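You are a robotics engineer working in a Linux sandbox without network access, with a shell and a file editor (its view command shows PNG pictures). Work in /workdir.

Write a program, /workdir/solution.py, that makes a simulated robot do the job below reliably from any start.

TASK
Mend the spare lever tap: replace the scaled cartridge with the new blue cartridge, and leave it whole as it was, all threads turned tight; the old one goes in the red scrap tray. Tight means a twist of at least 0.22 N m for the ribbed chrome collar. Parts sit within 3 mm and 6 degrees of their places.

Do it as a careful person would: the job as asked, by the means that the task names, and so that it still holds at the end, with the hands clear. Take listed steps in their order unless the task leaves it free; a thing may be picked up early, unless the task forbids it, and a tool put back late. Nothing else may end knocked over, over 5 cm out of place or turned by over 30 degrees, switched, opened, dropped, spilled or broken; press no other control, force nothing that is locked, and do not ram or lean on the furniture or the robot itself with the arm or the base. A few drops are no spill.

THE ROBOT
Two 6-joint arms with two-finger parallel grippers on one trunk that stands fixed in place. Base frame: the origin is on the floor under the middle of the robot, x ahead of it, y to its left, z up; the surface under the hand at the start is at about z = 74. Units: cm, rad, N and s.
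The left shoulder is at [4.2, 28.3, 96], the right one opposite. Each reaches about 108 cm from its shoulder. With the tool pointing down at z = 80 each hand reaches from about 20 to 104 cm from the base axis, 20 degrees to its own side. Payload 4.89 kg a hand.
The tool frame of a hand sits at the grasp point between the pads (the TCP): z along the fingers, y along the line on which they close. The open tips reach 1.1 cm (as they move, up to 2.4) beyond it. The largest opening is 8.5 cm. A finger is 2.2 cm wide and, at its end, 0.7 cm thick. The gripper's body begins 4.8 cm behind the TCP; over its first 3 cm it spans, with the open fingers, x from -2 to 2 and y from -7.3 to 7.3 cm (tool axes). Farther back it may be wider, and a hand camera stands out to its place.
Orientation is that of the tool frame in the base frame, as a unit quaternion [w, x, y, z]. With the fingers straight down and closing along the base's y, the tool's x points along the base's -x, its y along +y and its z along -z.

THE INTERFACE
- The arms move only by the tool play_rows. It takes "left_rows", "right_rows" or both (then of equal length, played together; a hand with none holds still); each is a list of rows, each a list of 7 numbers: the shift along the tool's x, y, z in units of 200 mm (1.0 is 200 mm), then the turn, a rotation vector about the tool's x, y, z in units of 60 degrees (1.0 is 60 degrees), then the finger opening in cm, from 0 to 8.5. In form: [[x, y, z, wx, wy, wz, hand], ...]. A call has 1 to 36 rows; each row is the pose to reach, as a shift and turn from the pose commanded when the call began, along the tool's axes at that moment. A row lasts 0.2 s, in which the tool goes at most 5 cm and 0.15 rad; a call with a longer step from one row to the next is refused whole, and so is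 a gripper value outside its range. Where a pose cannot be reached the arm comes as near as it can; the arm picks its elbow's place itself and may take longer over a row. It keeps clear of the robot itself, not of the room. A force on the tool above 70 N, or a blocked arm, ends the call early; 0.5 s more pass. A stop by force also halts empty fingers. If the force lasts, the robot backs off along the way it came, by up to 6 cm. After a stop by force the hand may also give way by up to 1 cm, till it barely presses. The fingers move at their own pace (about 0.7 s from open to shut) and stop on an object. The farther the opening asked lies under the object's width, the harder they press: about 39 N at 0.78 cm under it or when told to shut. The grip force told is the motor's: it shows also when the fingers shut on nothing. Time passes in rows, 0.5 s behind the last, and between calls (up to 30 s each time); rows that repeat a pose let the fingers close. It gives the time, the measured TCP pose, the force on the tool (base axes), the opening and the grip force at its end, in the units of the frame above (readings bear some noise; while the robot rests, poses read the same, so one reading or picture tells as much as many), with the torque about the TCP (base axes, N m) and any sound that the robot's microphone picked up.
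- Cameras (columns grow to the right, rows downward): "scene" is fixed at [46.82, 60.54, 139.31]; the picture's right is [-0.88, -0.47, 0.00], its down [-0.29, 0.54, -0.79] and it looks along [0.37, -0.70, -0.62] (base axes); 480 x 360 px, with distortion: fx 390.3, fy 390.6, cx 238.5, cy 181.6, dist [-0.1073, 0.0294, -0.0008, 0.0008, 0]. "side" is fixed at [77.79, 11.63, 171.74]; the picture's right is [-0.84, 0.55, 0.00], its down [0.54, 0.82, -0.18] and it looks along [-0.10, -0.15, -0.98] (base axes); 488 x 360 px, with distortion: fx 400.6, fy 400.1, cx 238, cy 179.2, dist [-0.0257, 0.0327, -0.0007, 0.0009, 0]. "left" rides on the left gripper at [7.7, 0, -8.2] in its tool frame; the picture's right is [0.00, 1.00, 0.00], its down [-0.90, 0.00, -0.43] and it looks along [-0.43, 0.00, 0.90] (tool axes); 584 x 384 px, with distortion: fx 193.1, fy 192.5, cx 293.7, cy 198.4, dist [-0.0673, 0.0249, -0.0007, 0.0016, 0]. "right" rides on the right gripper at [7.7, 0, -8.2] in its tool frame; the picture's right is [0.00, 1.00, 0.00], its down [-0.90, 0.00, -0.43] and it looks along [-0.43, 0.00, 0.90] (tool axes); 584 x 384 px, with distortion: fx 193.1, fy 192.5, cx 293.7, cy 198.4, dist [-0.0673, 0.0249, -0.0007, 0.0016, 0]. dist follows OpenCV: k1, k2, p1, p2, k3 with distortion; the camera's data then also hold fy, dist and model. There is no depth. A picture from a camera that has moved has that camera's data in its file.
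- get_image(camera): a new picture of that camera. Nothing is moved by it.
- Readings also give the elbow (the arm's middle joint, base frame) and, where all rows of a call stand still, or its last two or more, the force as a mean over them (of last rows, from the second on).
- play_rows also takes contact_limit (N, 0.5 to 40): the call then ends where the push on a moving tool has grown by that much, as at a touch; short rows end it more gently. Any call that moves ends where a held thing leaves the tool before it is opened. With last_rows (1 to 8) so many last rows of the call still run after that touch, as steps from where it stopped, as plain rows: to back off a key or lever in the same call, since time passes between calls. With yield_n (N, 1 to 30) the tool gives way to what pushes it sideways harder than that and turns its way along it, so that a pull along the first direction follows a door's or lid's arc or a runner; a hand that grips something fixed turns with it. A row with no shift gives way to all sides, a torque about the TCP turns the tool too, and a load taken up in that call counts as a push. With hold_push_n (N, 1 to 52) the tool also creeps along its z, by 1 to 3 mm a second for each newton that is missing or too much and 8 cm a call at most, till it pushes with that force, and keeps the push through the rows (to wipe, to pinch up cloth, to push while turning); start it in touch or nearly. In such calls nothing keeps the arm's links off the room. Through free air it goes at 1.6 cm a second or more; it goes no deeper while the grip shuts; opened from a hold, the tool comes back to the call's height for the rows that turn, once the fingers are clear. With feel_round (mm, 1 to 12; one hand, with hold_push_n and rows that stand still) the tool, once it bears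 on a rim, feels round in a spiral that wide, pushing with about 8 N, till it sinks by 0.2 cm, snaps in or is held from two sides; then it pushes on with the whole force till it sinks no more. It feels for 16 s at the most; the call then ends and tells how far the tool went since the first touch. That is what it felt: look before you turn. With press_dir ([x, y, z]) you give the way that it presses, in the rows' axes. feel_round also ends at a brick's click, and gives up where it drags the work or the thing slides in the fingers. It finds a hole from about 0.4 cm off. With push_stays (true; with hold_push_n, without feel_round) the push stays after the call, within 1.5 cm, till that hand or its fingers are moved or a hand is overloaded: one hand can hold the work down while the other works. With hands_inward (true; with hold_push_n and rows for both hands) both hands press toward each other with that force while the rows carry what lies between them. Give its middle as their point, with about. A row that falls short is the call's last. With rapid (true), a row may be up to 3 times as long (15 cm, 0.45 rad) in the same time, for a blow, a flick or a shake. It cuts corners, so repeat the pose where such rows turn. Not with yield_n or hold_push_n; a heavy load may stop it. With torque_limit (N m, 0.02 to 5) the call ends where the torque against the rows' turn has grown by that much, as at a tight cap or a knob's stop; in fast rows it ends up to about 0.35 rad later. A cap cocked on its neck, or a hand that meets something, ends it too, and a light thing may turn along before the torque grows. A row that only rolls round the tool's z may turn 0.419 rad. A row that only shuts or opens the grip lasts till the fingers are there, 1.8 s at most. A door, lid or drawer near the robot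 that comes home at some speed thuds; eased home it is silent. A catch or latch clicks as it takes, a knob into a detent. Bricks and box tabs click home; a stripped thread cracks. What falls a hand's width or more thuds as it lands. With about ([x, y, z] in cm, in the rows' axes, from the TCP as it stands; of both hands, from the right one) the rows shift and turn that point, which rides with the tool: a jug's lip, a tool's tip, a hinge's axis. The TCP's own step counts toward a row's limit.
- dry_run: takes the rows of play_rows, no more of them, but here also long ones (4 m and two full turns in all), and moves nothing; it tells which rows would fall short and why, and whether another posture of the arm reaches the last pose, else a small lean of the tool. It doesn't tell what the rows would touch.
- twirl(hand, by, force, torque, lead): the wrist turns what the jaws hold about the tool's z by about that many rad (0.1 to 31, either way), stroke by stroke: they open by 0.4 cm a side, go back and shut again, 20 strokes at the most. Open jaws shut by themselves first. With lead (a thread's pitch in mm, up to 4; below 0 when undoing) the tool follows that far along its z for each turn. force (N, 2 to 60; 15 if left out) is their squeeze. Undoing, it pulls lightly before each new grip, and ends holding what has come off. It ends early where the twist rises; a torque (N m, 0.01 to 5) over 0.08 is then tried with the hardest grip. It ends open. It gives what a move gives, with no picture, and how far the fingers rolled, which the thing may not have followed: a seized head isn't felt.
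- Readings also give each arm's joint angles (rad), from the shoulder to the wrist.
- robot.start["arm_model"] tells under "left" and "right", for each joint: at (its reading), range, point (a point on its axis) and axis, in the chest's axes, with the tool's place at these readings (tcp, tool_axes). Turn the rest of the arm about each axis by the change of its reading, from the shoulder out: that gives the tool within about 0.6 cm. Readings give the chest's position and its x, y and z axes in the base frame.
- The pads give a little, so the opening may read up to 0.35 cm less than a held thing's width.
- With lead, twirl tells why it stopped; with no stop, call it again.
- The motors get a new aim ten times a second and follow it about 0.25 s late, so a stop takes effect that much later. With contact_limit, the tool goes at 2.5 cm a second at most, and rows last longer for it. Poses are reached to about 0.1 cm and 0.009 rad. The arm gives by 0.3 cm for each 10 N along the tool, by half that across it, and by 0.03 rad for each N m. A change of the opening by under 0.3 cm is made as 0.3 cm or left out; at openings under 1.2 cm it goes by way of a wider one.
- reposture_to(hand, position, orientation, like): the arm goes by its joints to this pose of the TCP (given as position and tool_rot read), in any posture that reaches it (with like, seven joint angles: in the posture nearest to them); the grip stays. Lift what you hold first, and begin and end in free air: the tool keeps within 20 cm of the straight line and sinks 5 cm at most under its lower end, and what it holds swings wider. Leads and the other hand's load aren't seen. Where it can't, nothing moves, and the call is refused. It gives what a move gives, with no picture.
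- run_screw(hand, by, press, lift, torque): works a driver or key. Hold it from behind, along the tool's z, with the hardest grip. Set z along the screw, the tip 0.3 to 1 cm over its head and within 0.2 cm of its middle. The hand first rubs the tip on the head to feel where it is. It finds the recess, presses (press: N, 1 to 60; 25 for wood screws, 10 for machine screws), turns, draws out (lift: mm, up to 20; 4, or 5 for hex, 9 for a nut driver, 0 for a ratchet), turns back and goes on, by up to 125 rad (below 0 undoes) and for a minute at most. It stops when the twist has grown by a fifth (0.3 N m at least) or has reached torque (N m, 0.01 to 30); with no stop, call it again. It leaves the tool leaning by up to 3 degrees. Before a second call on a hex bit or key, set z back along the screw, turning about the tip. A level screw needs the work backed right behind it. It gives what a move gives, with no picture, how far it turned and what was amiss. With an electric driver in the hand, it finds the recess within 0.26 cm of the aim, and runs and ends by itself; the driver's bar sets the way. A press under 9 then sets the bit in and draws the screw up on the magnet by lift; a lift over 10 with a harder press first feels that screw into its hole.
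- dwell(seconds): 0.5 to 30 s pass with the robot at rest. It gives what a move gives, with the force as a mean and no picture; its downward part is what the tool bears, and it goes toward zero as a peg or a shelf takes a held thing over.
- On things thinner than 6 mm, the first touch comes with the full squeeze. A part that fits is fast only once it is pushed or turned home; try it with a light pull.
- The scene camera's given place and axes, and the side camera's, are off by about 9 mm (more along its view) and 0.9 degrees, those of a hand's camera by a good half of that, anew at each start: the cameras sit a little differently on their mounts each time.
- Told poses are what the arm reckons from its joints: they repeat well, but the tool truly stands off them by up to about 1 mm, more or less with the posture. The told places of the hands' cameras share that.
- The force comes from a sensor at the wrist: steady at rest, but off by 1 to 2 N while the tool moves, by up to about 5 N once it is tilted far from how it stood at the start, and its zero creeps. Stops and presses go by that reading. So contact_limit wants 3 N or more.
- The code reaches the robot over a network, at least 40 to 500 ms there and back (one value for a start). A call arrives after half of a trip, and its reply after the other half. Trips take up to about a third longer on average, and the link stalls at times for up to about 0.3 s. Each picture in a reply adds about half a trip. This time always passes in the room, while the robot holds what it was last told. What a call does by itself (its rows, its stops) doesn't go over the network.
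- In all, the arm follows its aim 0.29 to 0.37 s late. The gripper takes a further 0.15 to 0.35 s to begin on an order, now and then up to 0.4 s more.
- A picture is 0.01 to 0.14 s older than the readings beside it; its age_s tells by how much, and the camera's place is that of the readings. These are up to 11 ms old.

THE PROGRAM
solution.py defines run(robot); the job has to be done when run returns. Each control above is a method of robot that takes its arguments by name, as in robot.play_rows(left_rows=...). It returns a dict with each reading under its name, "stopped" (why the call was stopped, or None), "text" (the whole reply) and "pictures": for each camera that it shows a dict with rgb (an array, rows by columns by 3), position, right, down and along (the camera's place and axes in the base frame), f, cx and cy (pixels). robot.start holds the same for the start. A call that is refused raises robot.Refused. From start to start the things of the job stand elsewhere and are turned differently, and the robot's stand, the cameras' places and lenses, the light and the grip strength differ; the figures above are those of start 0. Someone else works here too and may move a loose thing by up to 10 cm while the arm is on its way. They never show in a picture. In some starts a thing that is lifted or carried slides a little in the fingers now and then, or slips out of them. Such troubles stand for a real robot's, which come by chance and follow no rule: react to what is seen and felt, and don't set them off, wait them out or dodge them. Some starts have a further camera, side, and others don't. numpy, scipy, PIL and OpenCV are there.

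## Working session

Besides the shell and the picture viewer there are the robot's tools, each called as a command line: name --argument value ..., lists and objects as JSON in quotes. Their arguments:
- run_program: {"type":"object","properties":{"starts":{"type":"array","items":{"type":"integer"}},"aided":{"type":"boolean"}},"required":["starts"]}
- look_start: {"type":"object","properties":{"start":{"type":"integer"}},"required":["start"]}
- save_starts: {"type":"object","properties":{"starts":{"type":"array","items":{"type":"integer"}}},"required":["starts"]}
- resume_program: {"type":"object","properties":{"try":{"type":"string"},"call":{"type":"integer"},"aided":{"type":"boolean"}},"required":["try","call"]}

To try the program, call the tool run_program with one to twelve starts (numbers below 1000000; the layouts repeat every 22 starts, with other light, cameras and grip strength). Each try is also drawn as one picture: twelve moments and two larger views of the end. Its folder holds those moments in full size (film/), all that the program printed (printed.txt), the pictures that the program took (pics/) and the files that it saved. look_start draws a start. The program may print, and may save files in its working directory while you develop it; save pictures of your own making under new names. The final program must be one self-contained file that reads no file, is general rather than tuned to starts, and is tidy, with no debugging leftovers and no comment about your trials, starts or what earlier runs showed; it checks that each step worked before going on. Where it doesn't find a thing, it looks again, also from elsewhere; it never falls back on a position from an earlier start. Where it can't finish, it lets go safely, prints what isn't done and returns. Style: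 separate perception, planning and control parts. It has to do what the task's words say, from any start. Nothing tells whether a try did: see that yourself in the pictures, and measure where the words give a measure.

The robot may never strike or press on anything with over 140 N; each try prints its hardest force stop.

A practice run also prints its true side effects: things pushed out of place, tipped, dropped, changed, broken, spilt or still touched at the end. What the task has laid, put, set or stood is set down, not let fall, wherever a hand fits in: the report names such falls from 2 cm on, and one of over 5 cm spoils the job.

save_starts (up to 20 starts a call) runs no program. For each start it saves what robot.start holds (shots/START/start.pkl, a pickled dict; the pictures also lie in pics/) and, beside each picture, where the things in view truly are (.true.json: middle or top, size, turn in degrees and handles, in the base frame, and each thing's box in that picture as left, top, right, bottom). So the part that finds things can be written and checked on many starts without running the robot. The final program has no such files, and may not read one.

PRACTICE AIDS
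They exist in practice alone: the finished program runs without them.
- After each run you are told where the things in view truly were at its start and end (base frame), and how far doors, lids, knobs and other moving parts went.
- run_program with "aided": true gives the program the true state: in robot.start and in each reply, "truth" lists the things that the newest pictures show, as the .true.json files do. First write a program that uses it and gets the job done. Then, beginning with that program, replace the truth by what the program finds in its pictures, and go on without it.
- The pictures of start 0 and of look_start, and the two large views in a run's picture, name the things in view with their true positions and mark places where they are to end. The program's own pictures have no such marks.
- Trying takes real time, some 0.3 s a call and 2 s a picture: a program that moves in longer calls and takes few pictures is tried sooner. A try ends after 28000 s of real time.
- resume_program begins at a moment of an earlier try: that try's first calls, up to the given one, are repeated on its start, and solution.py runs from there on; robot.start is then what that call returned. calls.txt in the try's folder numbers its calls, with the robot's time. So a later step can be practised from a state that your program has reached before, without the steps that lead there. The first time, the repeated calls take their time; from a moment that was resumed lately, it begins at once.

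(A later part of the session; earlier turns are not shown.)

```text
  now ([84.5, 25.4, 78.7], -90.0, 7)
new tilt 5
grip [85.76 -4.71 79.  ] w 3.59 F [0.9 0.4 1.1] Tz -0.01  ([85.8, -4.8, 78.3], -21.0, 7)
touch [86.57  6.15 87.01] w 3.59 F [-0.5  0.5  1. ] Tz -0.01 STOP ([86.5, 6.0, 86.4], -21.0, 1)
half [86.56  6.18 86.74] w 3.59 F [-1.1  1.1  5.6] Tz 0.00  ([86.5, 6.0, 86.1], -21.0, 1)
 now ([86.5, 6.0, 86.1], -21.0, 1)
turned [86.47  6.05 87.76] w 3.49 F [ 0.2 -0.3  0.6] Tz 0.11  ([86.5, 6.0, 86.0], -90.0, 0)
home [86.45  6.04 86.16] w 3.49 F [-4.2  2.2 27. ] Tz 0.07  ([86.5, 5.9, 84.4], -90.0, 0)
 now ([86.5, 5.9, 84.4], -90.0, 0)
grip [77.5  17.94 77.53] w 5.0 F [-0.4 -0.1  0.5] Tz -0.01  ([77.5, 17.9, 76.5], -90.0, 0)
touch [86.52  5.99 85.61] w 4.96 F [ 0.4 -0.7  1.3] Tz 0.00 STOP ([86.5, 6.0, 84.6], -97.0, 0)
start [86.53  6.02 85.58] w 4.96 F [-0.9 -2.4  4.4] Tz 0.06  ([86.5, 6.0, 84.6], -154.0, 0)
stroke [86.46  5.97 85.22] w 5.0 F [ 2.4 -3.3  0.6] Tz 0.02  ([86.5, 6.0, 84.4], -81.0, 0)
stroke [86.44  5.99 85.13] w 4.96 F [ 3.9 -4.3  0.2] Tz 0.02  ([86.5, 6.0, 84.3], -8.0, 0)
stroke [86.46  5.96 84.97] w 5.04 F [ 0.2 -2.4  0.5] Tz -0.03  ([86.5, 6.0, 84.2], 65.0, 0)
strokthe twist at the wrist rose to the torque asked for [86.52  6.   84.9 ] w 7.2 F [ 0.6 -0.3  0.3] Tz 0.00 STOP ([86.5, 6.0, 84.1], -122.0, 0)
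tight [np.float64(0.6)]
 now ([86.5, 6.0, 84.1], -122.0, 0) ([86.5, 6.0, 84.4], -90.0, 0) ([83.5, 6.0, 79.3], -90.0, 0)
grip [ 77.32 -11.9   77.55] w 4.16 F [ 0.   0.7 -0.1] Tz 0.01  ([77.4, -15.4, 76.6], 1.0, 0)
touch [86.58  6.   88.73] w 4.16 F [0.3 0.2 1.8] Tz 0.00 STOP ([83.1, 6.0, 87.8], -90.0, 0)
press [86.56  6.01 88.72] w 4.16 F [ 2.2 -1.   8.5] Tz 0.02  ([83.1, 6.0, 87.8], -90.0, 0)
press [86.55  6.01 88.7 ] w 4.16 F [ 1.   0.  20.4] Tz 0.02  ([83.1, 6.0, 87.8], -90.0, 1)
   text ['heard: snap']
press [86.59  6.03 88.49] w 4.16 F [-1.8  0.5 28.5] Tz 0.06  ([83.1, 6.0, 87.7], -90.0, 0)
press [86.63  5.99 87.78] w 4.16 F [-3.1  0.9 38.1] Tz 0.02  ([83.2, 6.0, 87.7], -90.0, 0)
pull [86.63  5.99 87.78] w 4.16 F [ 4.9 -0.3 17.5] Tz 0.01  ([83.1, 6.0, 87.7], -90.0, 0)

start 4: the program ran to its end; ended at 398 s after 212 calls; force stops 0; side effects: none; picture: runs/018_start4/film.png
truly, at the start (base frame, cm): new blue cartridge middle [91.6, -16.7, 78.3], turned -39.0 degrees; ribbed chrome collar middle [86.5, -4.0, 84.1], turned -90.0 degrees; chrome tap lever middle [83.1, -4.0, 87.7], turned -90.0 degrees; scrap tray top [86.5, 15.0, 75.5], turned -90.0 degrees; spare lever tap middle [83.5, -4.0, 79.3], turned -90.0 degrees
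truly, at the end (base frame, cm): new blue cartridge middle [86.5, -4.0, 84.4], turned -90.0 degrees; ribbed chrome collar middle [86.5, -4.0, 84.1], turned -108.0 degrees; chrome tap lever middle [83.1, -3.9, 87.7], turned -92.0 degrees; scaled cartridge middle [84.5, 14.8, 78.7], turned -90.0 degrees; scrap tray top [86.5, 15.0, 75.5], turned -90.0 degrees; spare lever tap middle [83.5, -4.0, 79.3], turned -90.0 degrees; lever tap work board middle [88.5, -4.0, 75.1], turned -90.0 degrees; red scrap tray middle [86.5, 15.0, 76.2], turned -90.0 degrees; lever tap leaflet middle [116.8, -1.1, 87.3], turned -89.0 degrees
0.6 0.8] Tz -0.01 STOP ([95.6, -31.0, 76.5], -90.0, 0)
  now ([95.6, -31.0, 76.5], -90.0, 0)
old tilt 20
grip [86.55 -4.07 86.51] w 3.43 F [ 1.1 -1.8  1.2] Tz 0.00  ([86.5, -3.9, 84.5], -90.0, 0)
pull [86.53 -4.04 87.68] w 3.43 F [-0.2 -2.7 -8. ] Tz 0.00  ([86.5, -3.9, 85.6], -90.0, 0)
set [85.04 14.61 80.93] w 3.43 F [0.5 0.7 0.5] Tz -0.04 STOP ([85.0, 14.7, 78.8], -90.0, 0)
  now ([84.5, 14.8, 78.7], -90.0, 7)
new tilt 5
grip [ 91.5  -16.7   79.06] w 3.4 F [ 0.6 -0.4  0.2] Tz 0.03  ([91.6, -16.6, 78.4], -43.0, 4)
touch [86.43 -3.99 86.83] w 3.4 F [-1.2  1.5 -2.8] Tz 0.01 STOP ([86.5, -3.9, 86.2], -43.0, 2)
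half [86.44 -4.01 86.83] w 3.4 F [-3.4  2.1  3.4] Tz 0.00  ([86.5, -3.9, 86.2], -43.0, 2)
 now ([86.5, -3.9, 86.2], -43.0, 2)
turned [86.57 -3.97 87.84] w 3.48 F [3.2 0.7 0.4] Tz 0.04  ([86.5, -3.9, 86.1], -90.0, 2)
home [86.6  -4.09 86.13] w 3.48 F [-4.3 -6.  28.1] Tz -0.05  ([86.5, -4.0, 84.4], -90.0, 0)
 now ([86.5, -4.0, 84.4], -90.0, 0)
grip [ 95.61 -31.02  77.55] w 5.05 F [ 0.8 -1.4  0.4] Tz 0.01  ([95.6, -30.9, 76.5], -90.0, 0)
touch [86.64 -4.08 85.69] w 5.05 F [-2.5  1.6 -1.3] Tz 0.02 STOP ([86.5, -4.0, 85.0], -72.0, 0)
start [86.6  -4.08 85.6 ] w 5.05 F [-2.8  2.1  3.3] Tz 0.07  ([86.5, -4.0, 84.6], -129.0, 0)
stroke [86.54 -4.13 85.35] w 5.05 F [ 1.9 -0.4  0.7] Tz 0.07  ([86.5, -4.0, 84.4], -56.0, 0)
stroke [86.53 -4.12 85.26] w 4.89 F [ 3.6 -0.8  2.8] Tz 0.05  ([86.5, -4.0, 84.3], 18.0, 0)
stroke [86.55 -4.13 85.09] w 5.05 F [ 2.1 -1.8  0.5] Tz 0.06  ([86.5, -4.0, 84.2], 92.0, 0)
strokthe twist at the wrist rose to the torque asked for [86.55 -4.08 85.  ] w 7.29 F [-1.2 -0.8  0.3] Tz 0.01 STOP ([86.5, -4.0, 84.1], -108.0, 0)
tight [np.float64(0.42), np.float64(0.45), np.float64(0.74)]
 now ([86.5, -4.0, 84.1], -108.0, 0) ([86.5, -4.0, 84.4], -90.0, 0) ([83.5, -4.0, 79.3], -90.0, 0)
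grip [ 86.51 -31.02  77.55] w 4.16 F [0.  0.6 0. ] Tz 0.02  ([83.2, -31.0, 76.6], -88.0, 0)
touch [86.5  -4.13 88.74] w 4.16 F [-0.4  0.3  2. ] Tz 0.01 STOP ([83.1, -4.0, 87.8], -91.0, 0)
press [86.52 -4.12 88.72] w 4.16 F [-0.5 -0.3  8.1] Tz 0.02  ([83.2, -4.0, 87.8], -91.0, 0)
press [86.51 -4.13 88.71] w 4.16 F [ 0.   0.6 18.3] Tz 0.02  ([83.1, -4.0, 87.8], -91.0, 1)
press [86.57 -4.12 88.33] w 4.16 F [-2.1 -1.3 26.7] Tz 0.03  ([83.2, -3.9, 87.8], -92.0, 0)
   text ['heard: snap']
press [86.57 -4.08 87.74] w 4.16 F [-4.2  0.6 38.9] Tz 0.02  ([83.1, -3.9, 87.7], -92.0, 0)
pull [86.57 -4.09 87.74] w 4.16 F [ 3.6  2.  17.1] Tz 0.03  ([83.1, -3.9, 87.7], -92.0, 0)

start 5: the program ran to its end; ended at 421 s after 208 calls; force stops 0; side effects: none; picture: runs/018_start5/film.png
truly, at the start (base frame, cm): new blue cartridge middle [79.6, -15.9, 78.3], turned 178.0 degrees; ribbed chrome collar middle [76.5, 1.0, 84.1], turned -90.0 degrees; chrome tap lever middle [73.2, 1.0, 87.7], turned -90.0 degrees; scrap tray top [76.5, 20.0, 75.5], turned -90.0 degrees; red scrap tray middle [76.5, 20.0, 76.2], turned -90.0 degrees; spare lever tap middle [73.5, 1.0, 79.3], turned -90.0 degrees
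truly, at the end (base frame, cm): new blue cartridge middle [76.5, 1.0, 84.4], turned -87.0 degrees; ribbed chrome collar middle [76.5, 1.0, 84.1], turned -93.0 degrees; chrome tap lever middle [73.2, 0.8, 87.7], turned -87.0 degrees; scaled cartridge middle [74.7, 19.4, 78.7], turned -91.0 degrees; scrap tray top [76.5, 20.0, 75.5], turned -90.0 degrees; spare lever tap middle [73.6, 1.0, 79.3], turned -90.0 degrees; lever tap work board middle [78.5, 1.0, 75.1], turned -90.0 degrees; red scrap tray middle [76.5, 20.0, 76.2], turned -90.0 degrees; lever tap leaflet middle [104.2, 6.4, 87.3], turned -90.0 degrees
7.52] w 4.97 F [0.  0.1 0.7] Tz 0.00 STOP ([67.5, -23.0, 76.5], -90.0, 0)
  now ([67.5, -23.0, 76.5], -90.0, 0)
old tilt 5
grip [76.47  0.99 86.28] w 3.47 F [ 0.2  0.3 -0.1] Tz -0.02  ([76.5, 1.0, 84.4], -90.0, 0)
pull [76.48  0.97 87.48] w 3.47 F [-0.2  0.5 -8.9] Tz 0.01  ([76.5, 1.0, 85.7], -90.0, 0)
set [75.05 19.4  80.68] w 3.47 F [-0.1  0.1  1. ] Tz 0.01 STOP ([75.1, 19.4, 78.8], -90.0, 0)
  now ([74.7, 19.4, 78.7], -91.0, 7)
new tilt 0
grip [ 79.7  -15.81  78.99] w 3.68 F [ 0.3 -0.4  0. ] Tz 0.02  ([79.6, -15.7, 78.3], 178.0, 7)
touch [76.67  0.78 87.01] w 3.61 F [-0.6  0.   1.1] Tz -0.02 STOP ([76.5, 0.9, 86.3], 178.0, 3)
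half [76.65  0.76 86.8 ] w 3.61 F [-1.7 -1.3  4.1] Tz -0.02  ([76.5, 0.9, 86.1], 178.0, 3)
 now ([76.5, 0.9, 86.1], 178.0, 3)
turned [76.46  0.98 87.79] w 3.4 F [ 0.8 -0.4  0.5] Tz -0.01  ([76.5, 1.1, 86.0], -87.0, 2)
home [76.47  0.94 86.24] w 3.4 F [-8.9 -7.1 28.9] Tz 0.07  ([76.5, 1.0, 84.4], -87.0, 0)
 now ([76.5, 1.0, 84.4], -87.0, 0)
grip [ 67.49 -22.99  77.5 ] w 4.99 F [0.  0.5 0.3] Tz 0.00  ([67.5, -23.0, 76.5], -90.0, 0)
touch [76.47  1.01 85.59] w 4.99 F [-0.4 -0.5  1.5] Tz 0.01 STOP ([76.5, 1.0, 84.6], -74.0, 0)
start [76.47  1.02 85.57] w 4.99 F [-0.7 -0.5  4.8] Tz 0.06  ([76.5, 1.0, 84.6], -131.0, 0)
stroke [76.48  1.02 85.21] w 4.99 F [-0.2  0.   1. ] Tz 0.02  ([76.5, 1.0, 84.4], -57.0, 0)
stroke [76.48  1.03 85.06] w 4.99 F [-0.8 -0.5  1.1] Tz 0.02  ([76.5, 1.0, 84.3], 17.0, 0)
stroke [76.48  0.99 84.93] w 4.97 F [-2.1  0.1  2. ] Tz 0.07  ([76.5, 1.0, 84.2], 90.0, 0)
strokthe twist at the wrist rose to the torque asked for [76.45  0.98 84.96] w 7.41 F [ 0.3 -0.2  0.5] Tz 0.01 STOP ([76.5, 1.0, 84.1], -93.0, 0)
tight [np.float64(0.08), np.float64(0.04), np.float64(0.55)]
 now ([76.5, 1.0, 84.1], -93.0, 0) ([76.5, 1.0, 84.4], -87.0, 0) ([73.5, 1.0, 79.3], -90.0, 0)
grip [ 85.58 -26.01  77.47] w 4.16 F [-0.5 -0.2  0.3] Tz -0.01  ([82.2, -26.0, 76.6], -90.0, 0)
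touch [76.54  1.01 88.66] w 4.16 F [0.2 0.6 1.7] Tz 0.02 STOP ([73.2, 0.8, 87.8], -87.0, 0)
press [76.54  1.02 88.65] w 4.16 F [-1.5  0.  10.8] Tz 0.01  ([73.2, 0.8, 87.8], -87.0, 0)
press [76.55  1.02 88.64] w 4.16 F [-3.3 -1.2 21.4] Tz 0.02  ([73.2, 0.8, 87.8], -87.0, 0)
   text ['heard: snap']
press [76.52  1.01 88.54] w 4.16 F [-5.9 -0.6 28.4] Tz 0.00  ([73.2, 0.8, 87.7], -87.0, 0)
press [76.65  1.02 87.72] w 4.16 F [-4.3 -2.3 38.6] Tz 0.03  ([73.2, 0.8, 87.7], -87.0, 0)
pull [76.65  1.02 87.72] w 4.16 F [-0.2  0.3 15.2] Tz 0.03  ([73.2, 0.8, 87.7], -87.0, 0)

start 6: the program ran to its end; ended at 384 s after 216 calls; force stops 0; side effects: none; picture: runs/018_start6/film.png
truly, at the start (base frame, cm): new blue cartridge middle [95.1, -12.5, 78.3], turned -127.0 degrees; ribbed chrome collar middle [86.5, -4.0, 84.1], turned -90.0 degrees; chrome tap lever middle [83.1, -4.0, 87.7], turned -90.0 degrees; scrap tray top [86.5, 15.0, 75.5], turned -90.0 degrees
truly, at the end (base frame, cm): new blue cartridge middle [86.5, -4.0, 84.4], turned -91.0 degrees; ribbed chrome collar middle [86.5, -4.0, 84.1], turned -93.0 degrees; chrome tap lever middle [83.2, -3.9, 87.7], turned -91.0 degrees; scaled cartridge middle [84.6, 14.6, 78.7], turned -90.0 degrees; scrap tray top [86.5, 15.0, 75.5], turned -90.0 degrees; spare lever tap middle [83.6, -4.0, 79.3], turned -90.0 degrees; lever tap work board middle [88.5, -4.0, 75.1], turned -90.0 degrees; red scrap tray middle [86.5, 15.0, 76.2], turned -90.0 degrees; lever tap leaflet middle [115.6, -1.4, 87.3], turned -89.0 degrees
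, -31.0, 76.5], -90.0, 0)
  now ([77.5, -31.0, 76.5], -90.0, 0)
old tilt 20
grip [86.45 -4.02 86.58] w 3.44 F [-0.3 -0.3  0.4] Tz -0.02  ([86.5, -4.0, 84.4], -90.0, 0)
pull [86.47 -4.03 87.76] w 3.44 F [ -1.    2.  -11.2] Tz -0.03  ([86.5, -4.0, 85.6], -90.0, 0)
set [85.1  14.57 80.97] w 3.44 F [0.2 0.4 1.4] Tz -0.02 STOP ([85.1, 14.6, 78.9], -90.0, 0)
  now ([84.6, 14.6, 78.7], -90.0, 7)
new tilt 5
grip [ 95.   -12.49  79.05] w 3.56 F [-0.4 -0.1  2. ] Tz -0.02  ([95.1, -12.4, 78.4], -126.0, 6)
touch [86.52 -4.11 86.99] w 3.56 F [0.5 0.6 0.4] Tz 0.03 STOP ([86.5, -4.0, 86.3], -126.0, 1)
half [86.51 -4.12 86.7 ] w 3.56 F [-1.  -0.3  4.2] Tz 0.03  ([86.5, -4.0, 86.0], -126.0, 1)
 now ([86.5, -4.0, 86.0], -126.0, 1)
turned [86.43 -4.04 87.7 ] w 3.44 F [ 1.  -0.7  0.1] Tz -0.03  ([86.5, -4.0, 86.0], -90.0, 0)
home [86.47 -4.02 86.18] w 3.44 F [-5.5 -2.6 27.6] Tz 0.11  ([86.5, -4.0, 84.4], -90.0, 0)
 now ([86.5, -4.0, 84.4], -91.0, 0)
grip [ 77.5  -31.    77.54] w 5.04 F [ 0.4 -0.8  0.6] Tz 0.02  ([77.5, -31.0, 76.5], -90.0, 0)
touch [86.52 -4.02 85.58] w 5.04 F [-0.4 -0.6  1.9] Tz 0.01 STOP ([86.5, -4.0, 84.6], -72.0, 0)
start [86.52 -4.04 85.55] w 5.04 F [-0.3 -1.2  4.6] Tz 0.04  ([86.5, -4.0, 84.6], -129.0, 0)
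stroke [86.55 -3.95 85.25] w 5.04 F [ 0.2 -0.4  0.7] Tz -0.03  ([86.5, -4.0, 84.4], -55.0, 0)
stroke [86.52 -4.02 85.08] w 4.88 F [-1.2 -0.4  1.2] Tz 0.03  ([86.5, -4.0, 84.3], 18.0, 0)
stroke [86.54 -3.97 84.96] w 5.04 F [ 0.7 -1.4 -0.2] Tz -0.04  ([86.5, -4.0, 84.2], 92.0, 0)
strokthe twist at the wrist rose to the torque asked for [86.57 -3.94 84.91] w 7.27 F [-0.7 -0.7  0.5] Tz 0.00 STOP ([86.5, -4.0, 84.1], -93.0, 0)
tight [np.float64(-0.08), np.float64(0.08), np.float64(0.25), np.float64(0.58)]
 now ([86.5, -4.0, 84.1], -93.0, 0) ([86.5, -4.0, 84.4], -91.0, 0) ([83.5, -4.0, 79.3], -90.0, 0)
grip [ 92.53 -27.95  77.46] w 4.16 F [0.8 0.  0.5] Tz 0.01  ([89.2, -28.0, 76.6], -90.0, 0)
touch [86.51 -3.96 88.64] w 4.16 F [0.2 0.2 1.9] Tz 0.01 STOP ([83.2, -3.9, 87.8], -91.0, 0)
press [86.53 -3.98 88.62] w 4.16 F [-1.  -0.3 11.1] Tz 0.00  ([83.2, -3.9, 87.8], -91.0, 0)
   text ['heard: snap']
press [86.5  -3.98 88.52] w 4.16 F [-1.9 -0.9 19.8] Tz 0.02  ([83.2, -3.9, 87.7], -91.0, 0)
press [86.5  -3.98 88.52] w 4.16 F [-5.3 -2.4 31.5] Tz 0.02  ([83.2, -3.9, 87.7], -91.0, 0)
press [86.57 -4.   87.62] w 4.16 F [-1.8 -1.1 38.3] Tz 0.01  ([83.2, -3.9, 87.7], -91.0, 0)
pull [86.57 -4.   87.62] w 4.16 F [ 4.4  0.1 18. ] Tz 0.02  ([83.2, -3.9, 87.7], -91.0, 0)

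start 7: the program ran to its end; ended at 411 s after 203 calls; force stops 0; side effects: none; picture: runs/018_start7/film.png
truly, at the start (base frame, cm): new blue cartridge middle [92.3, -27.7, 78.3], turned -95.0 degrees; ribbed chrome collar middle [86.5, -9.0, 84.1], turned -90.0 degrees; chrome tap lever middle [83.1, -9.0, 87.7], turned -90.0 degrees; scrap tray top [86.5, 10.0, 75.5], turned -90.0 degrees; red scrap tray middle [86.5, 10.0, 76.2], turned -90.0 degrees; spare lever tap middle [83.5, -9.0, 79.3], turned -90.0 degrees
truly, at the end (base frame, cm): new blue cartridge middle [86.5, -9.0, 84.4], turned -90.0 degrees; ribbed chrome collar middle [86.5, -9.0, 84.1], turned -93.0 degrees; chrome tap lever middle [89.1, -28.0, 76.6], turned 160.0 degrees; scrap tray top [86.5, 10.0, 75.5], turned -90.0 degrees; spare lever tap middle [83.5, -9.0, 79.3], turned -90.0 degrees; lever tap work board middle [88.5, -9.0, 75.1], turned -90.0 degrees; lever tap leaflet middle [114.4, -4.3, 87.3], turned -87.0 degrees; red scrap tray middle [86.5, 10.0, 76.2], turned -90.0 degrees
, -58.0, 1)
test 3.18 [86.51 -9.02 85.74] w 4.96 F [-2.5 -3.5 -1.7] Tz 0.03  ([86.5, -9.0, 84.7], -24.0, 0)
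test 3.28 [86.54 -9.   85.74] w 4.96 F [ 0.5 -2.9 -0.8] Tz 0.02  ([86.5, -9.0, 84.7], 11.0, 0)
spot collar (np.float64(0.0), np.float64(27.0), 0, np.float64(4.3966704111495005))
set [ 86.45 -35.98  77.51] w 4.96 F [-0.2  1.2  1.3] Tz 0.01 STOP ([86.5, -36.0, 76.5], -91.0, 0)
  now ([86.5, -36.0, 76.5], -91.0, 0)
old tilt 10
grip [86.51 -8.98 86.39] w 3.4 F [ 2.9  2.4 -0.1] Tz 0.01  ([86.5, -9.0, 84.5], -90.0, 0)
pull [86.51 -9.03 87.51] w 3.4 F [  0.5   1.7 -14.5] Tz 0.02  ([86.5, -9.0, 85.6], -90.0, 0)
set [84.97  9.63 80.77] w 3.4 F [-0.3  0.5  1.2] Tz 0.00 STOP ([85.0, 9.6, 78.8], -90.0, 0)
  now ([84.5, 9.7, 78.7], -91.0, 7)
new tilt 0
grip [ 92.24 -27.7   79.1 ] w 3.48 F [0.6 0.2 0.5] Tz -0.02  ([92.3, -27.7, 78.3], -95.0, 8)
touch [86.61 -8.98 86.91] w 3.48 F [-0.3 -0.1 -3. ] Tz 0.01 STOP ([86.5, -9.0, 86.2], -96.0, 1)
half [86.62 -8.96 86.98] w 3.48 F [-0.6 -0.5  3.7] Tz 0.01  ([86.5, -9.0, 86.2], -96.0, 1)
 now ([86.5, -9.0, 86.2], -96.0, 1)
turned [86.48 -9.03 87.89] w 3.44 F [-0.4 -0.1  1.5] Tz -0.07  ([86.5, -9.0, 86.2], -90.0, 1)
home [86.47 -8.97 86.14] w 3.44 F [-7.6 -1.6 29.5] Tz 0.00  ([86.5, -9.0, 84.4], -90.0, 0)
 now ([86.5, -9.0, 84.4], -90.0, 0)
grip [ 86.48 -36.    77.54] w 5.0 F [ 1.1 -0.2  0.3] Tz -0.02  ([86.5, -36.0, 76.5], -91.0, 0)
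touch [86.48 -9.01 85.62] w 5.0 F [0.  0.6 1.5] Tz 0.01 STOP ([86.5, -9.0, 84.6], -72.0, 0)
start [86.49 -8.97 85.59] w 5.0 F [3.2 2.  3.5] Tz 0.02  ([86.5, -9.0, 84.6], -129.0, 0)
stroke [86.49 -9.02 85.24] w 5.04 F [ 2.8 -2.1  0.5] Tz 0.03  ([86.5, -9.0, 84.4], -55.0, 0)
stroke [86.51 -9.03 85.15] w 4.88 F [ 0.3 -1.1  2.4] Tz 0.05  ([86.5, -9.0, 84.3], 18.0, 0)
stroke [86.49 -9.   85.01] w 5.04 F [-0.8 -0.3  0.1] Tz 0.03  ([86.5, -9.0, 84.2], 92.0, 0)
strokthe twist at the wrist rose to the torque asked for [86.53 -8.97 84.96] w 7.32 F [-0.1 -0.3 -0.3] Tz 0.02 STOP ([86.5, -9.0, 84.1], -92.0, 0)
tight [np.float64(0.06), np.float64(-0.03), np.float64(0.61)]
 now ([86.5, -9.0, 84.1], -93.0, 0) ([86.5, -9.0, 84.4], -90.0, 0) ([83.5, -9.0, 79.3], -90.0, 0)
EVENT moved far lever [ 77.5  -36.05  75.05] ([83.5, -32.2, 76.6], 171.0, 0)
grip [ 83.   -35.49  77.51] w 4.16 F [-0.7 -0.1  0.9] Tz -0.02  ([83.5, -32.2, 76.6], 171.0, 0)
   stop stopped in row 15 (right hand): the held thing left the tool; the commanded pose is now the measured one 411.2
TROUBLE the right hand did not get to [86.5 -9.  91.6]

start 8: the program ran to its end; ended at 395 s after 210 calls; force stops 0; side effects: none; picture: runs/018_start8/film.png
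truly, at the start (base frame, cm): new blue cartridge middle [90.1, -11.6, 78.3], turned 2.0 degrees; ribbed chrome collar middle [81.5, -9.0, 84.1], turned -90.0 degrees; chrome tap lever middle [78.1, -9.0, 87.7], turned -90.0 degrees; scrap tray top [81.5, 10.0, 75.5], turned -90.0 degrees
truly, at the end (base frame, cm): new blue cartridge middle [81.6, -9.0, 84.4], turned -90.0 degrees; ribbed chrome collar middle [81.5, -9.0, 84.1], turned -94.0 degrees; chrome tap lever middle [78.2, -9.0, 87.7], turned -90.0 degrees; scaled cartridge middle [79.6, 9.6, 78.7], turned -91.0 degrees; scrap tray top [81.5, 10.0, 75.5], turned -90.0 degrees; spare lever tap middle [78.6, -9.0, 79.3], turned -90.0 degrees; lever tap work board middle [83.5, -9.0, 75.1], turned -90.0 degrees; red scrap tray middle [81.5, 10.0, 76.2], turned -90.0 degrees; lever tap leaflet middle [109.9, -6.5, 87.3], turned -92.0 degrees
0.00 STOP ([72.4, -36.0, 76.5], -90.0, 0)
  now ([72.4, -36.0, 76.5], -90.0, 0)
old tilt 0
grip [81.53 -9.01 86.18] w 3.43 F [-0.6 -0.3  0.7] Tz 0.03  ([81.5, -9.0, 84.4], -90.0, 0)
pull [81.52 -9.03 87.41] w 3.43 F [ -0.6   0.8 -13.9] Tz -0.01  ([81.5, -9.0, 85.7], -90.0, 0)
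set [80.05  9.57 80.59] w 3.43 F [-0.8  0.1  1.8] Tz -0.02 STOP ([80.1, 9.6, 78.9], -90.0, 0)
  now ([79.6, 9.6, 78.7], -91.0, 7)
new tilt 0
grip [ 90.09 -11.54  79.17] w 3.55 F [-0.2 -0.5  4.5] Tz 0.02  ([90.2, -11.6, 78.4], 2.0, 3)
touch [81.44 -8.92 86.93] w 3.55 F [ 0.3 -0.1 -3.6] Tz 0.00 STOP ([81.5, -9.0, 86.2], 2.0, 0)
half [81.46 -8.93 86.92] w 3.55 F [-1.3 -0.3  3.2] Tz 0.00  ([81.5, -9.0, 86.2], 2.0, 0)
 now ([81.5, -9.0, 86.1], 2.0, 0)
turned [81.47 -9.04 87.77] w 3.48 F [-0.9 -1.1 -0.6] Tz 0.06  ([81.5, -9.0, 86.0], -90.0, 1)
home [81.52 -8.98 86.13] w 3.48 F [-6.  -1.8 27.8] Tz -0.02  ([81.6, -9.0, 84.4], -90.0, 0)
 now ([81.6, -9.0, 84.5], -90.0, 0)
grip [ 72.42 -36.02  77.54] w 4.99 F [ 0.5 -0.1  1. ] Tz 0.02  ([72.4, -36.0, 76.5], -90.0, 0)
touch [81.58 -8.98 86.09] w 4.99 F [0.4 1.2 0.2] Tz -0.01 STOP ([81.6, -9.0, 85.0], -69.0, 0)
start [81.53 -9.02 85.6 ] w 4.99 F [-0.8  1.4  6.4] Tz 0.04  ([81.5, -9.0, 84.6], -126.0, 0)
stroke [81.51 -9.03 85.23] w 4.99 F [-0.2  0.9  0.7] Tz 0.01  ([81.5, -9.0, 84.4], -53.0, 0)
stroke [81.52 -9.01 85.09] w 4.92 F [1.  1.5 1.1] Tz 0.03  ([81.5, -9.0, 84.3], 20.0, 0)
stroke [81.49 -9.05 84.95] w 5.04 F [0.1 0.8 1.7] Tz -0.01  ([81.5, -9.0, 84.2], 94.0, 0)
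strokthe twist at the wrist rose to the torque asked for [81.54 -9.   84.86] w 7.27 F [0.1 2.  1. ] Tz 0.01 STOP ([81.5, -9.0, 84.1], -94.0, 0)
tight [np.float64(0.2), np.float64(0.17), np.float64(0.13), np.float64(0.13)]
 now ([81.5, -9.0, 84.1], -94.0, 0) ([81.6, -9.0, 84.4], -90.0, 0) ([78.6, -9.0, 79.3], -90.0, 0)
grip [ 87.4  -33.02  77.58] w 4.15 F [ 0.2 -1.1  0.1] Tz 0.04  ([84.2, -33.0, 76.6], -90.0, 0)
touch [81.41 -8.95 88.77] w 4.15 F [-0.8 -0.2  2.7] Tz -0.01 STOP ([78.2, -9.0, 87.8], -90.0, 0)
press [81.44 -8.96 88.75] w 4.15 F [-1.8 -0.7 11.2] Tz -0.01  ([78.2, -9.0, 87.8], -90.0, 0)
press [81.43 -8.97 88.74] w 4.15 F [-1.7 -0.6 20.9] Tz -0.02  ([78.2, -9.0, 87.8], -90.0, 0)
   text ['heard: snap']
press [81.4  -9.01 88.63] w 4.15 F [-6.2 -4.7 30.6] Tz 0.00  ([78.2, -9.0, 87.7], -90.0, 0)
press [81.5  -8.99 87.73] w 4.15 F [-6.7 -3.8 39.2] Tz 0.02  ([78.2, -9.0, 87.7], -90.0, 0)
pull [81.5  -8.99 87.74] w 4.15 F [ 3.3 -1.4 15.3] Tz 0.04  ([78.2, -9.0, 87.7], -90.0, 0)

start 9: the program ran to its end; ended at 417 s after 212 calls; force stops 0; side effects: none; picture: runs/018_start9/film.png
truly, at the start (base frame, cm): new blue cartridge middle [96.3, -7.9, 78.3], turned 30.0 degrees; ribbed chrome collar middle [86.5, -4.0, 84.1], turned -90.0 degrees; chrome tap lever middle [83.1, -4.0, 87.7], turned -90.0 degrees; scrap tray top [86.5, 15.0, 75.5], turned -90.0 degrees; spare lever tap middle [83.5, -4.0, 79.3], turned -90.0 degrees
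truly, at the end (base frame, cm): new blue cartridge middle [86.5, -4.0, 84.4], turned -89.0 degrees; ribbed chrome collar middle [86.5, -4.0, 84.1], turned -95.0 degrees; chrome tap lever middle [83.1, -4.1, 87.7], turned -89.0 degrees; scaled cartridge middle [84.6, 14.6, 78.7], turned -91.0 degrees; scrap tray top [86.5, 15.0, 75.5], turned -90.0 degrees; spare lever tap middle [83.5, -4.0, 79.3], turned -90.0 degrees; lever tap work board middle [88.5, -4.0, 75.1], turned -90.0 degrees; red scrap tray middle [86.5, 15.0, 76.2], turned -90.0 degrees; lever tap leaflet middle [114.5, 1.4, 87.3], turned -88.0 degrees
31.    77.49] w 4.88 F [0.  0.  1.1] Tz 0.01 STOP ([77.5, -31.0, 76.5], -90.0, 0)
  now ([77.4, -31.0, 76.5], -90.0, 0)
old tilt 20
grip [86.49 -4.03 86.55] w 3.43 F [-0.1  0.3  0.1] Tz 0.08  ([86.5, -4.0, 84.4], -90.0, 0)
pull [86.46 -4.05 87.79] w 3.43 F [ 0.5  0.8 -9.6] Tz -0.02  ([86.5, -4.0, 85.7], -90.0, 0)
set [85.02 14.54 80.95] w 3.43 F [-0.2  0.2  1.6] Tz -0.02 STOP ([85.0, 14.6, 78.8], -90.0, 0)
  now ([84.6, 14.6, 78.7], -91.0, 7)
new tilt 15
grip [96.34 -7.94 79.11] w 3.64 F [-0.1 -0.4  2.5] Tz 0.01  ([96.3, -8.0, 78.4], 30.0, 6)
touch [86.52 -3.82 86.85] w 3.64 F [ 0.   0.3 -1.7] Tz 0.00 STOP ([86.5, -4.0, 86.1], 30.0, 1)
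half [86.52 -3.81 86.87] w 3.64 F [0. 0. 3.] Tz 0.02  ([86.5, -4.0, 86.1], 30.0, 1)
 now ([86.5, -4.0, 86.1], 30.0, 1)
turned [86.51 -4.03 87.8 ] w 3.49 F [ 0.2 -0.6 -0.2] Tz 0.08  ([86.5, -4.0, 86.0], -89.0, 1)
home [86.5 -4.  86.2] w 3.49 F [-6.6 -3.2 26.6] Tz 0.02  ([86.5, -4.0, 84.4], -89.0, 0)
 now ([86.5, -4.0, 84.4], -90.0, 0)
grip [ 77.47 -30.98  77.54] w 5.03 F [-0.2  0.2  0.9] Tz 0.00  ([77.4, -31.0, 76.5], -90.0, 0)
touch [86.46 -4.   85.6 ] w 5.03 F [ 0.2 -0.1  0.7] Tz 0.00 STOP ([86.5, -4.0, 84.6], -72.0, 0)
start [86.46 -3.99 85.58] w 5.03 F [3.6 2.3 5.1] Tz 0.04  ([86.5, -4.0, 84.6], -129.0, 0)
stroke [86.45 -4.09 85.16] w 5.03 F [ 3.2 -2.5  0.6] Tz 0.03  ([86.5, -4.0, 84.4], -56.0, 0)
stroke [86.49 -4.04 85.1 ] w 4.88 F [ 1.9 -2.2  1.8] Tz 0.03  ([86.5, -4.0, 84.3], 18.0, 0)
stroke [86.44 -4.08 84.96] w 5.03 F [ 1.7 -2.3  0.9] Tz 0.03  ([86.5, -4.0, 84.2], 91.0, 0)
strokthe twist at the wrist rose to the torque asked for [86.51 -3.96 84.89] w 7.4 F [0.1 0.2 0. ] Tz 0.00 STOP ([86.5, -4.0, 84.1], -95.0, 0)
tight [np.float64(0.01), np.float64(0.46)]
 now ([86.5, -4.0, 84.1], -95.0, 0) ([86.5, -4.0, 84.4], -89.0, 0) ([83.5, -4.0, 79.3], -90.0, 0)
grip [ 92.52 -27.96  77.48] w 4.17 F [0.2 0.2 0.1] Tz -0.02  ([89.2, -28.0, 76.6], -90.0, 0)
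touch [86.53 -4.02 88.68] w 4.17 F [-0.3  0.   1.6] Tz -0.02 STOP ([83.2, -4.1, 87.8], -89.0, 0)
press [86.53 -4.02 88.67] w 4.17 F [-0.9 -0.5 11. ] Tz -0.02  ([83.2, -4.1, 87.8], -89.0, 0)
press [86.51 -4.03 88.65] w 4.17 F [ 0.3  0.6 19.8] Tz -0.02  ([83.1, -4.1, 87.8], -89.0, 0)
   text ['heard: snap']
press [86.48 -4.02 88.55] w 4.17 F [-5.2 -1.9 29.8] Tz -0.02  ([83.1, -4.1, 87.7], -89.0, 0)
press [86.54 -3.99 87.78] w 4.17 F [-4.1 -0.9 37.4] Tz -0.02  ([83.1, -4.1, 87.7], -89.0, 0)
pull [86.54 -3.99 87.78] w 4.17 F [ 2.3  2.2 17.2] Tz -0.01  ([83.1, -4.1, 87.7], -89.0, 0)

start 10: the program ran to its end; ended at 408 s after 213 calls; force stops 0; side effects: none; picture: runs/018_start10/film.png
truly, at the start (base frame, cm): new blue cartridge middle [86.3, -5.1, 78.3], turned 30.0 degrees; ribbed chrome collar middle [76.5, 1.0, 84.1], turned -90.0 degrees; chrome tap lever middle [73.2, 1.0, 87.7], turned -90.0 degrees; scrap tray top [76.5, 20.0, 75.5], turned -90.0 degrees; red scrap tray middle [76.5, 20.0, 76.2], turned -90.0 degrees; spare lever tap middle [73.5, 1.0, 79.3], turned -90.0 degrees
truly, at the end (base frame, cm): new blue cartridge middle [76.5, 1.0, 84.4], turned -90.0 degrees; ribbed chrome collar middle [76.5, 1.0, 84.1], turned -93.0 degrees; chrome tap lever middle [73.2, 1.0, 87.7], turned -90.0 degrees; scaled cartridge middle [74.6, 19.4, 78.7], turned -91.0 degrees; scrap tray top [76.5, 20.0, 75.5], turned -90.0 degrees; spare lever tap middle [73.6, 1.0, 79.3], turned -90.0 degrees; lever tap work board middle [78.5, 1.0, 75.1], turned -90.0 degrees; red scrap tray middle [76.5, 20.0, 76.2], turned -90.0 degrees; lever tap leaflet middle [104.4, 0.4, 87.3], turned -92.0 degrees
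3 F [-0.1  0.   0.6] Tz 0.02 STOP ([67.5, -26.0, 76.5], -90.0, 0)
  now ([67.5, -26.0, 76.5], -90.0, 0)
old tilt 5
grip [76.53  0.97 86.27] w 3.46 F [ 0.  -1.1  0.8] Tz 0.01  ([76.5, 1.0, 84.4], -90.0, 0)
pull [76.56  0.99 87.18] w 3.46 F [-0.3 -0.7 -9.3] Tz 0.00  ([76.5, 1.0, 85.4], -90.0, 0)
set [75.08 19.38 80.66] w 3.46 F [0.4 0.  0.6] Tz 0.04 STOP ([75.0, 19.4, 78.8], -90.0, 0)
  now ([74.6, 19.4, 78.7], -91.0, 7)
new tilt 0
grip [86.34 -5.12 78.96] w 3.6 F [-0.6 -0.7  2.9] Tz -0.02  ([86.3, -5.2, 78.4], 30.0, 5)
touch [76.5   1.1  86.66] w 3.6 F [ 0.1  0.6 -0.8] Tz 0.01 STOP ([76.5, 1.0, 86.1], 30.0, 0)
half [76.5   1.1  86.67] w 3.6 F [-0.1  0.1  1. ] Tz 0.03  ([76.5, 1.0, 86.1], 30.0, 0)
 now ([76.5, 1.0, 86.1], 30.0, 0)
turned [76.49  1.   87.79] w 3.39 F [ 2.6 -1.5  0.3] Tz 0.09  ([76.5, 1.0, 86.0], -90.0, 1)
home [76.52  0.97 86.19] w 3.39 F [-6.4 -5.3 27.3] Tz 0.05  ([76.5, 1.0, 84.5], -90.0, 0)
 now ([76.5, 1.0, 84.4], -90.0, 0)
grip [ 67.53 -26.03  77.54] w 5.04 F [-0.1  0.4  0.5] Tz 0.04  ([67.5, -26.0, 76.5], -90.0, 0)
touch [76.51  0.96 85.61] w 5.04 F [ 0.1 -0.6  1.3] Tz 0.01 STOP ([76.5, 1.0, 84.6], -70.0, 0)
start [76.51  0.97 85.58] w 5.04 F [-0.7 -0.2  4.5] Tz 0.05  ([76.5, 1.0, 84.6], -127.0, 0)
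stroke [76.53  0.93 85.26] w 5.0 F [-0.3 -0.4  0.9] Tz 0.01  ([76.5, 1.0, 84.4], -54.0, 0)
stroke [76.53  0.95 85.09] w 4.97 F [ 0.7 -0.7  1. ] Tz 0.00  ([76.5, 1.0, 84.3], 20.0, 0)
stroke [76.51  0.96 84.99] w 5.0 F [-0.6  0.   0.8] Tz 0.05  ([76.5, 1.0, 84.2], 93.0, 0)
strokthe twist at the wrist rose to the torque asked for [76.53  0.97 84.94] w 7.38 F [ 0.  -0.5  0.7] Tz 0.00 STOP ([76.5, 1.0, 84.1], -93.0, 0)
tight [np.float64(-0.09), np.float64(-0.06), np.float64(0.18), np.float64(0.47)]
 now ([76.5, 1.0, 84.1], -93.0, 0) ([76.5, 1.0, 84.4], -90.0, 0) ([73.6, 1.0, 79.3], -90.0, 0)
grip [ 82.54 -23.05  77.52] w 4.17 F [0.  0.3 0.2] Tz 0.01  ([79.2, -23.0, 76.6], -90.0, 0)
touch [76.6   0.98 88.71] w 4.17 F [ 0.4 -0.1  1.8] Tz -0.02 STOP ([73.2, 1.0, 87.9], -90.0, 0)
press [76.62  0.98 88.7 ] w 4.17 F [-1.5 -0.5 10.6] Tz -0.01  ([73.2, 1.0, 87.8], -90.0, 0)
press [76.62  0.99 88.68] w 4.17 F [-3.2 -2.  19.2] Tz -0.02  ([73.2, 1.0, 87.8], -90.0, 0)
   text ['heard: snap']
press [76.57  0.95 88.59] w 4.17 F [-4.8 -2.9 28.7] Tz 0.01  ([73.2, 1.0, 87.7], -90.0, 0)
press [76.66  0.95 87.97] w 4.17 F [-4.8 -3.9 35.7] Tz 0.00  ([73.2, 1.0, 87.7], -90.0, 0)
pull [76.66  0.95 87.97] w 4.17 F [ 4.   0.6 12.6] Tz 0.00  ([73.2, 1.0, 87.7], -90.0, 0)

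start 16: the program ran to its end; ended at 54 s after 26 calls; force stops 0; side effects: monobloc lever is still touched; picture: runs/018_start16/film.png
truly, at the start (base frame, cm): new blue cartridge middle [64.8, 13.2, 78.3], turned 157.0 degrees; ribbed chrome collar middle [73.5, 4.0, 84.1], turned 90.0 degrees; chrome tap lever middle [76.8, 4.0, 87.7], turned 90.0 degrees; scrap tray top [73.5, -15.0, 75.5], turned 90.0 degrees; lever tap leaflet middle [43.8, 7.2, 87.3], turned 92.0 degrees; red scrap tray middle [73.5, -15.0, 76.2], turned 90.0 degrees; spare lever tap middle [76.5, 4.0, 79.3], turned 90.0 degrees
truly, at the end (base frame, cm): new blue cartridge middle [64.8, 13.2, 78.3], turned 157.0 degrees; ribbed chrome collar middle [73.5, 4.0, 84.1], turned 90.0 degrees; chrome tap lever middle [70.4, 28.1, 76.6], turned 91.0 degrees; scaled cartridge middle [73.5, 4.0, 84.4], turned 90.0 degrees; scrap tray top [73.5, -15.0, 75.5], turned 90.0 degrees; lever tap work board middle [71.5, 4.0, 75.1], turned 90.0 degrees; spare lever tap middle [76.5, 4.0, 79.3], turned 90.0 degrees; lever tap leaflet middle [43.8, 7.2, 87.3], turned 92.0 degrees; red scrap tray middle [73.5, -15.0, 76.2], turned 90.0 degrees
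side left [2.0, 1.5]
grip [73.51  3.98 88.61] w 4.16 F [ 2.3 -2.8  0.3] Tz 0.01  ([76.8, 4.0, 87.7], 90.0, 0)
   text ['heard: pop']
pulled [73.5   4.02 91.57] w 4.16 F [ 0.1  0.4 -1.1] Tz 0.00  ([76.9, 4.0, 90.7], 90.0, 0)
spot lever (np.float64(-6.0), np.float64(24.0), 0, np.float64(6.023037383806232))
   stop stopped in row 21 (left hand): the held thing left the tool; the commanded pose is now the measured one 53.8
TROUBLE the left hand did not get to [67.5 28.  79.6]
```

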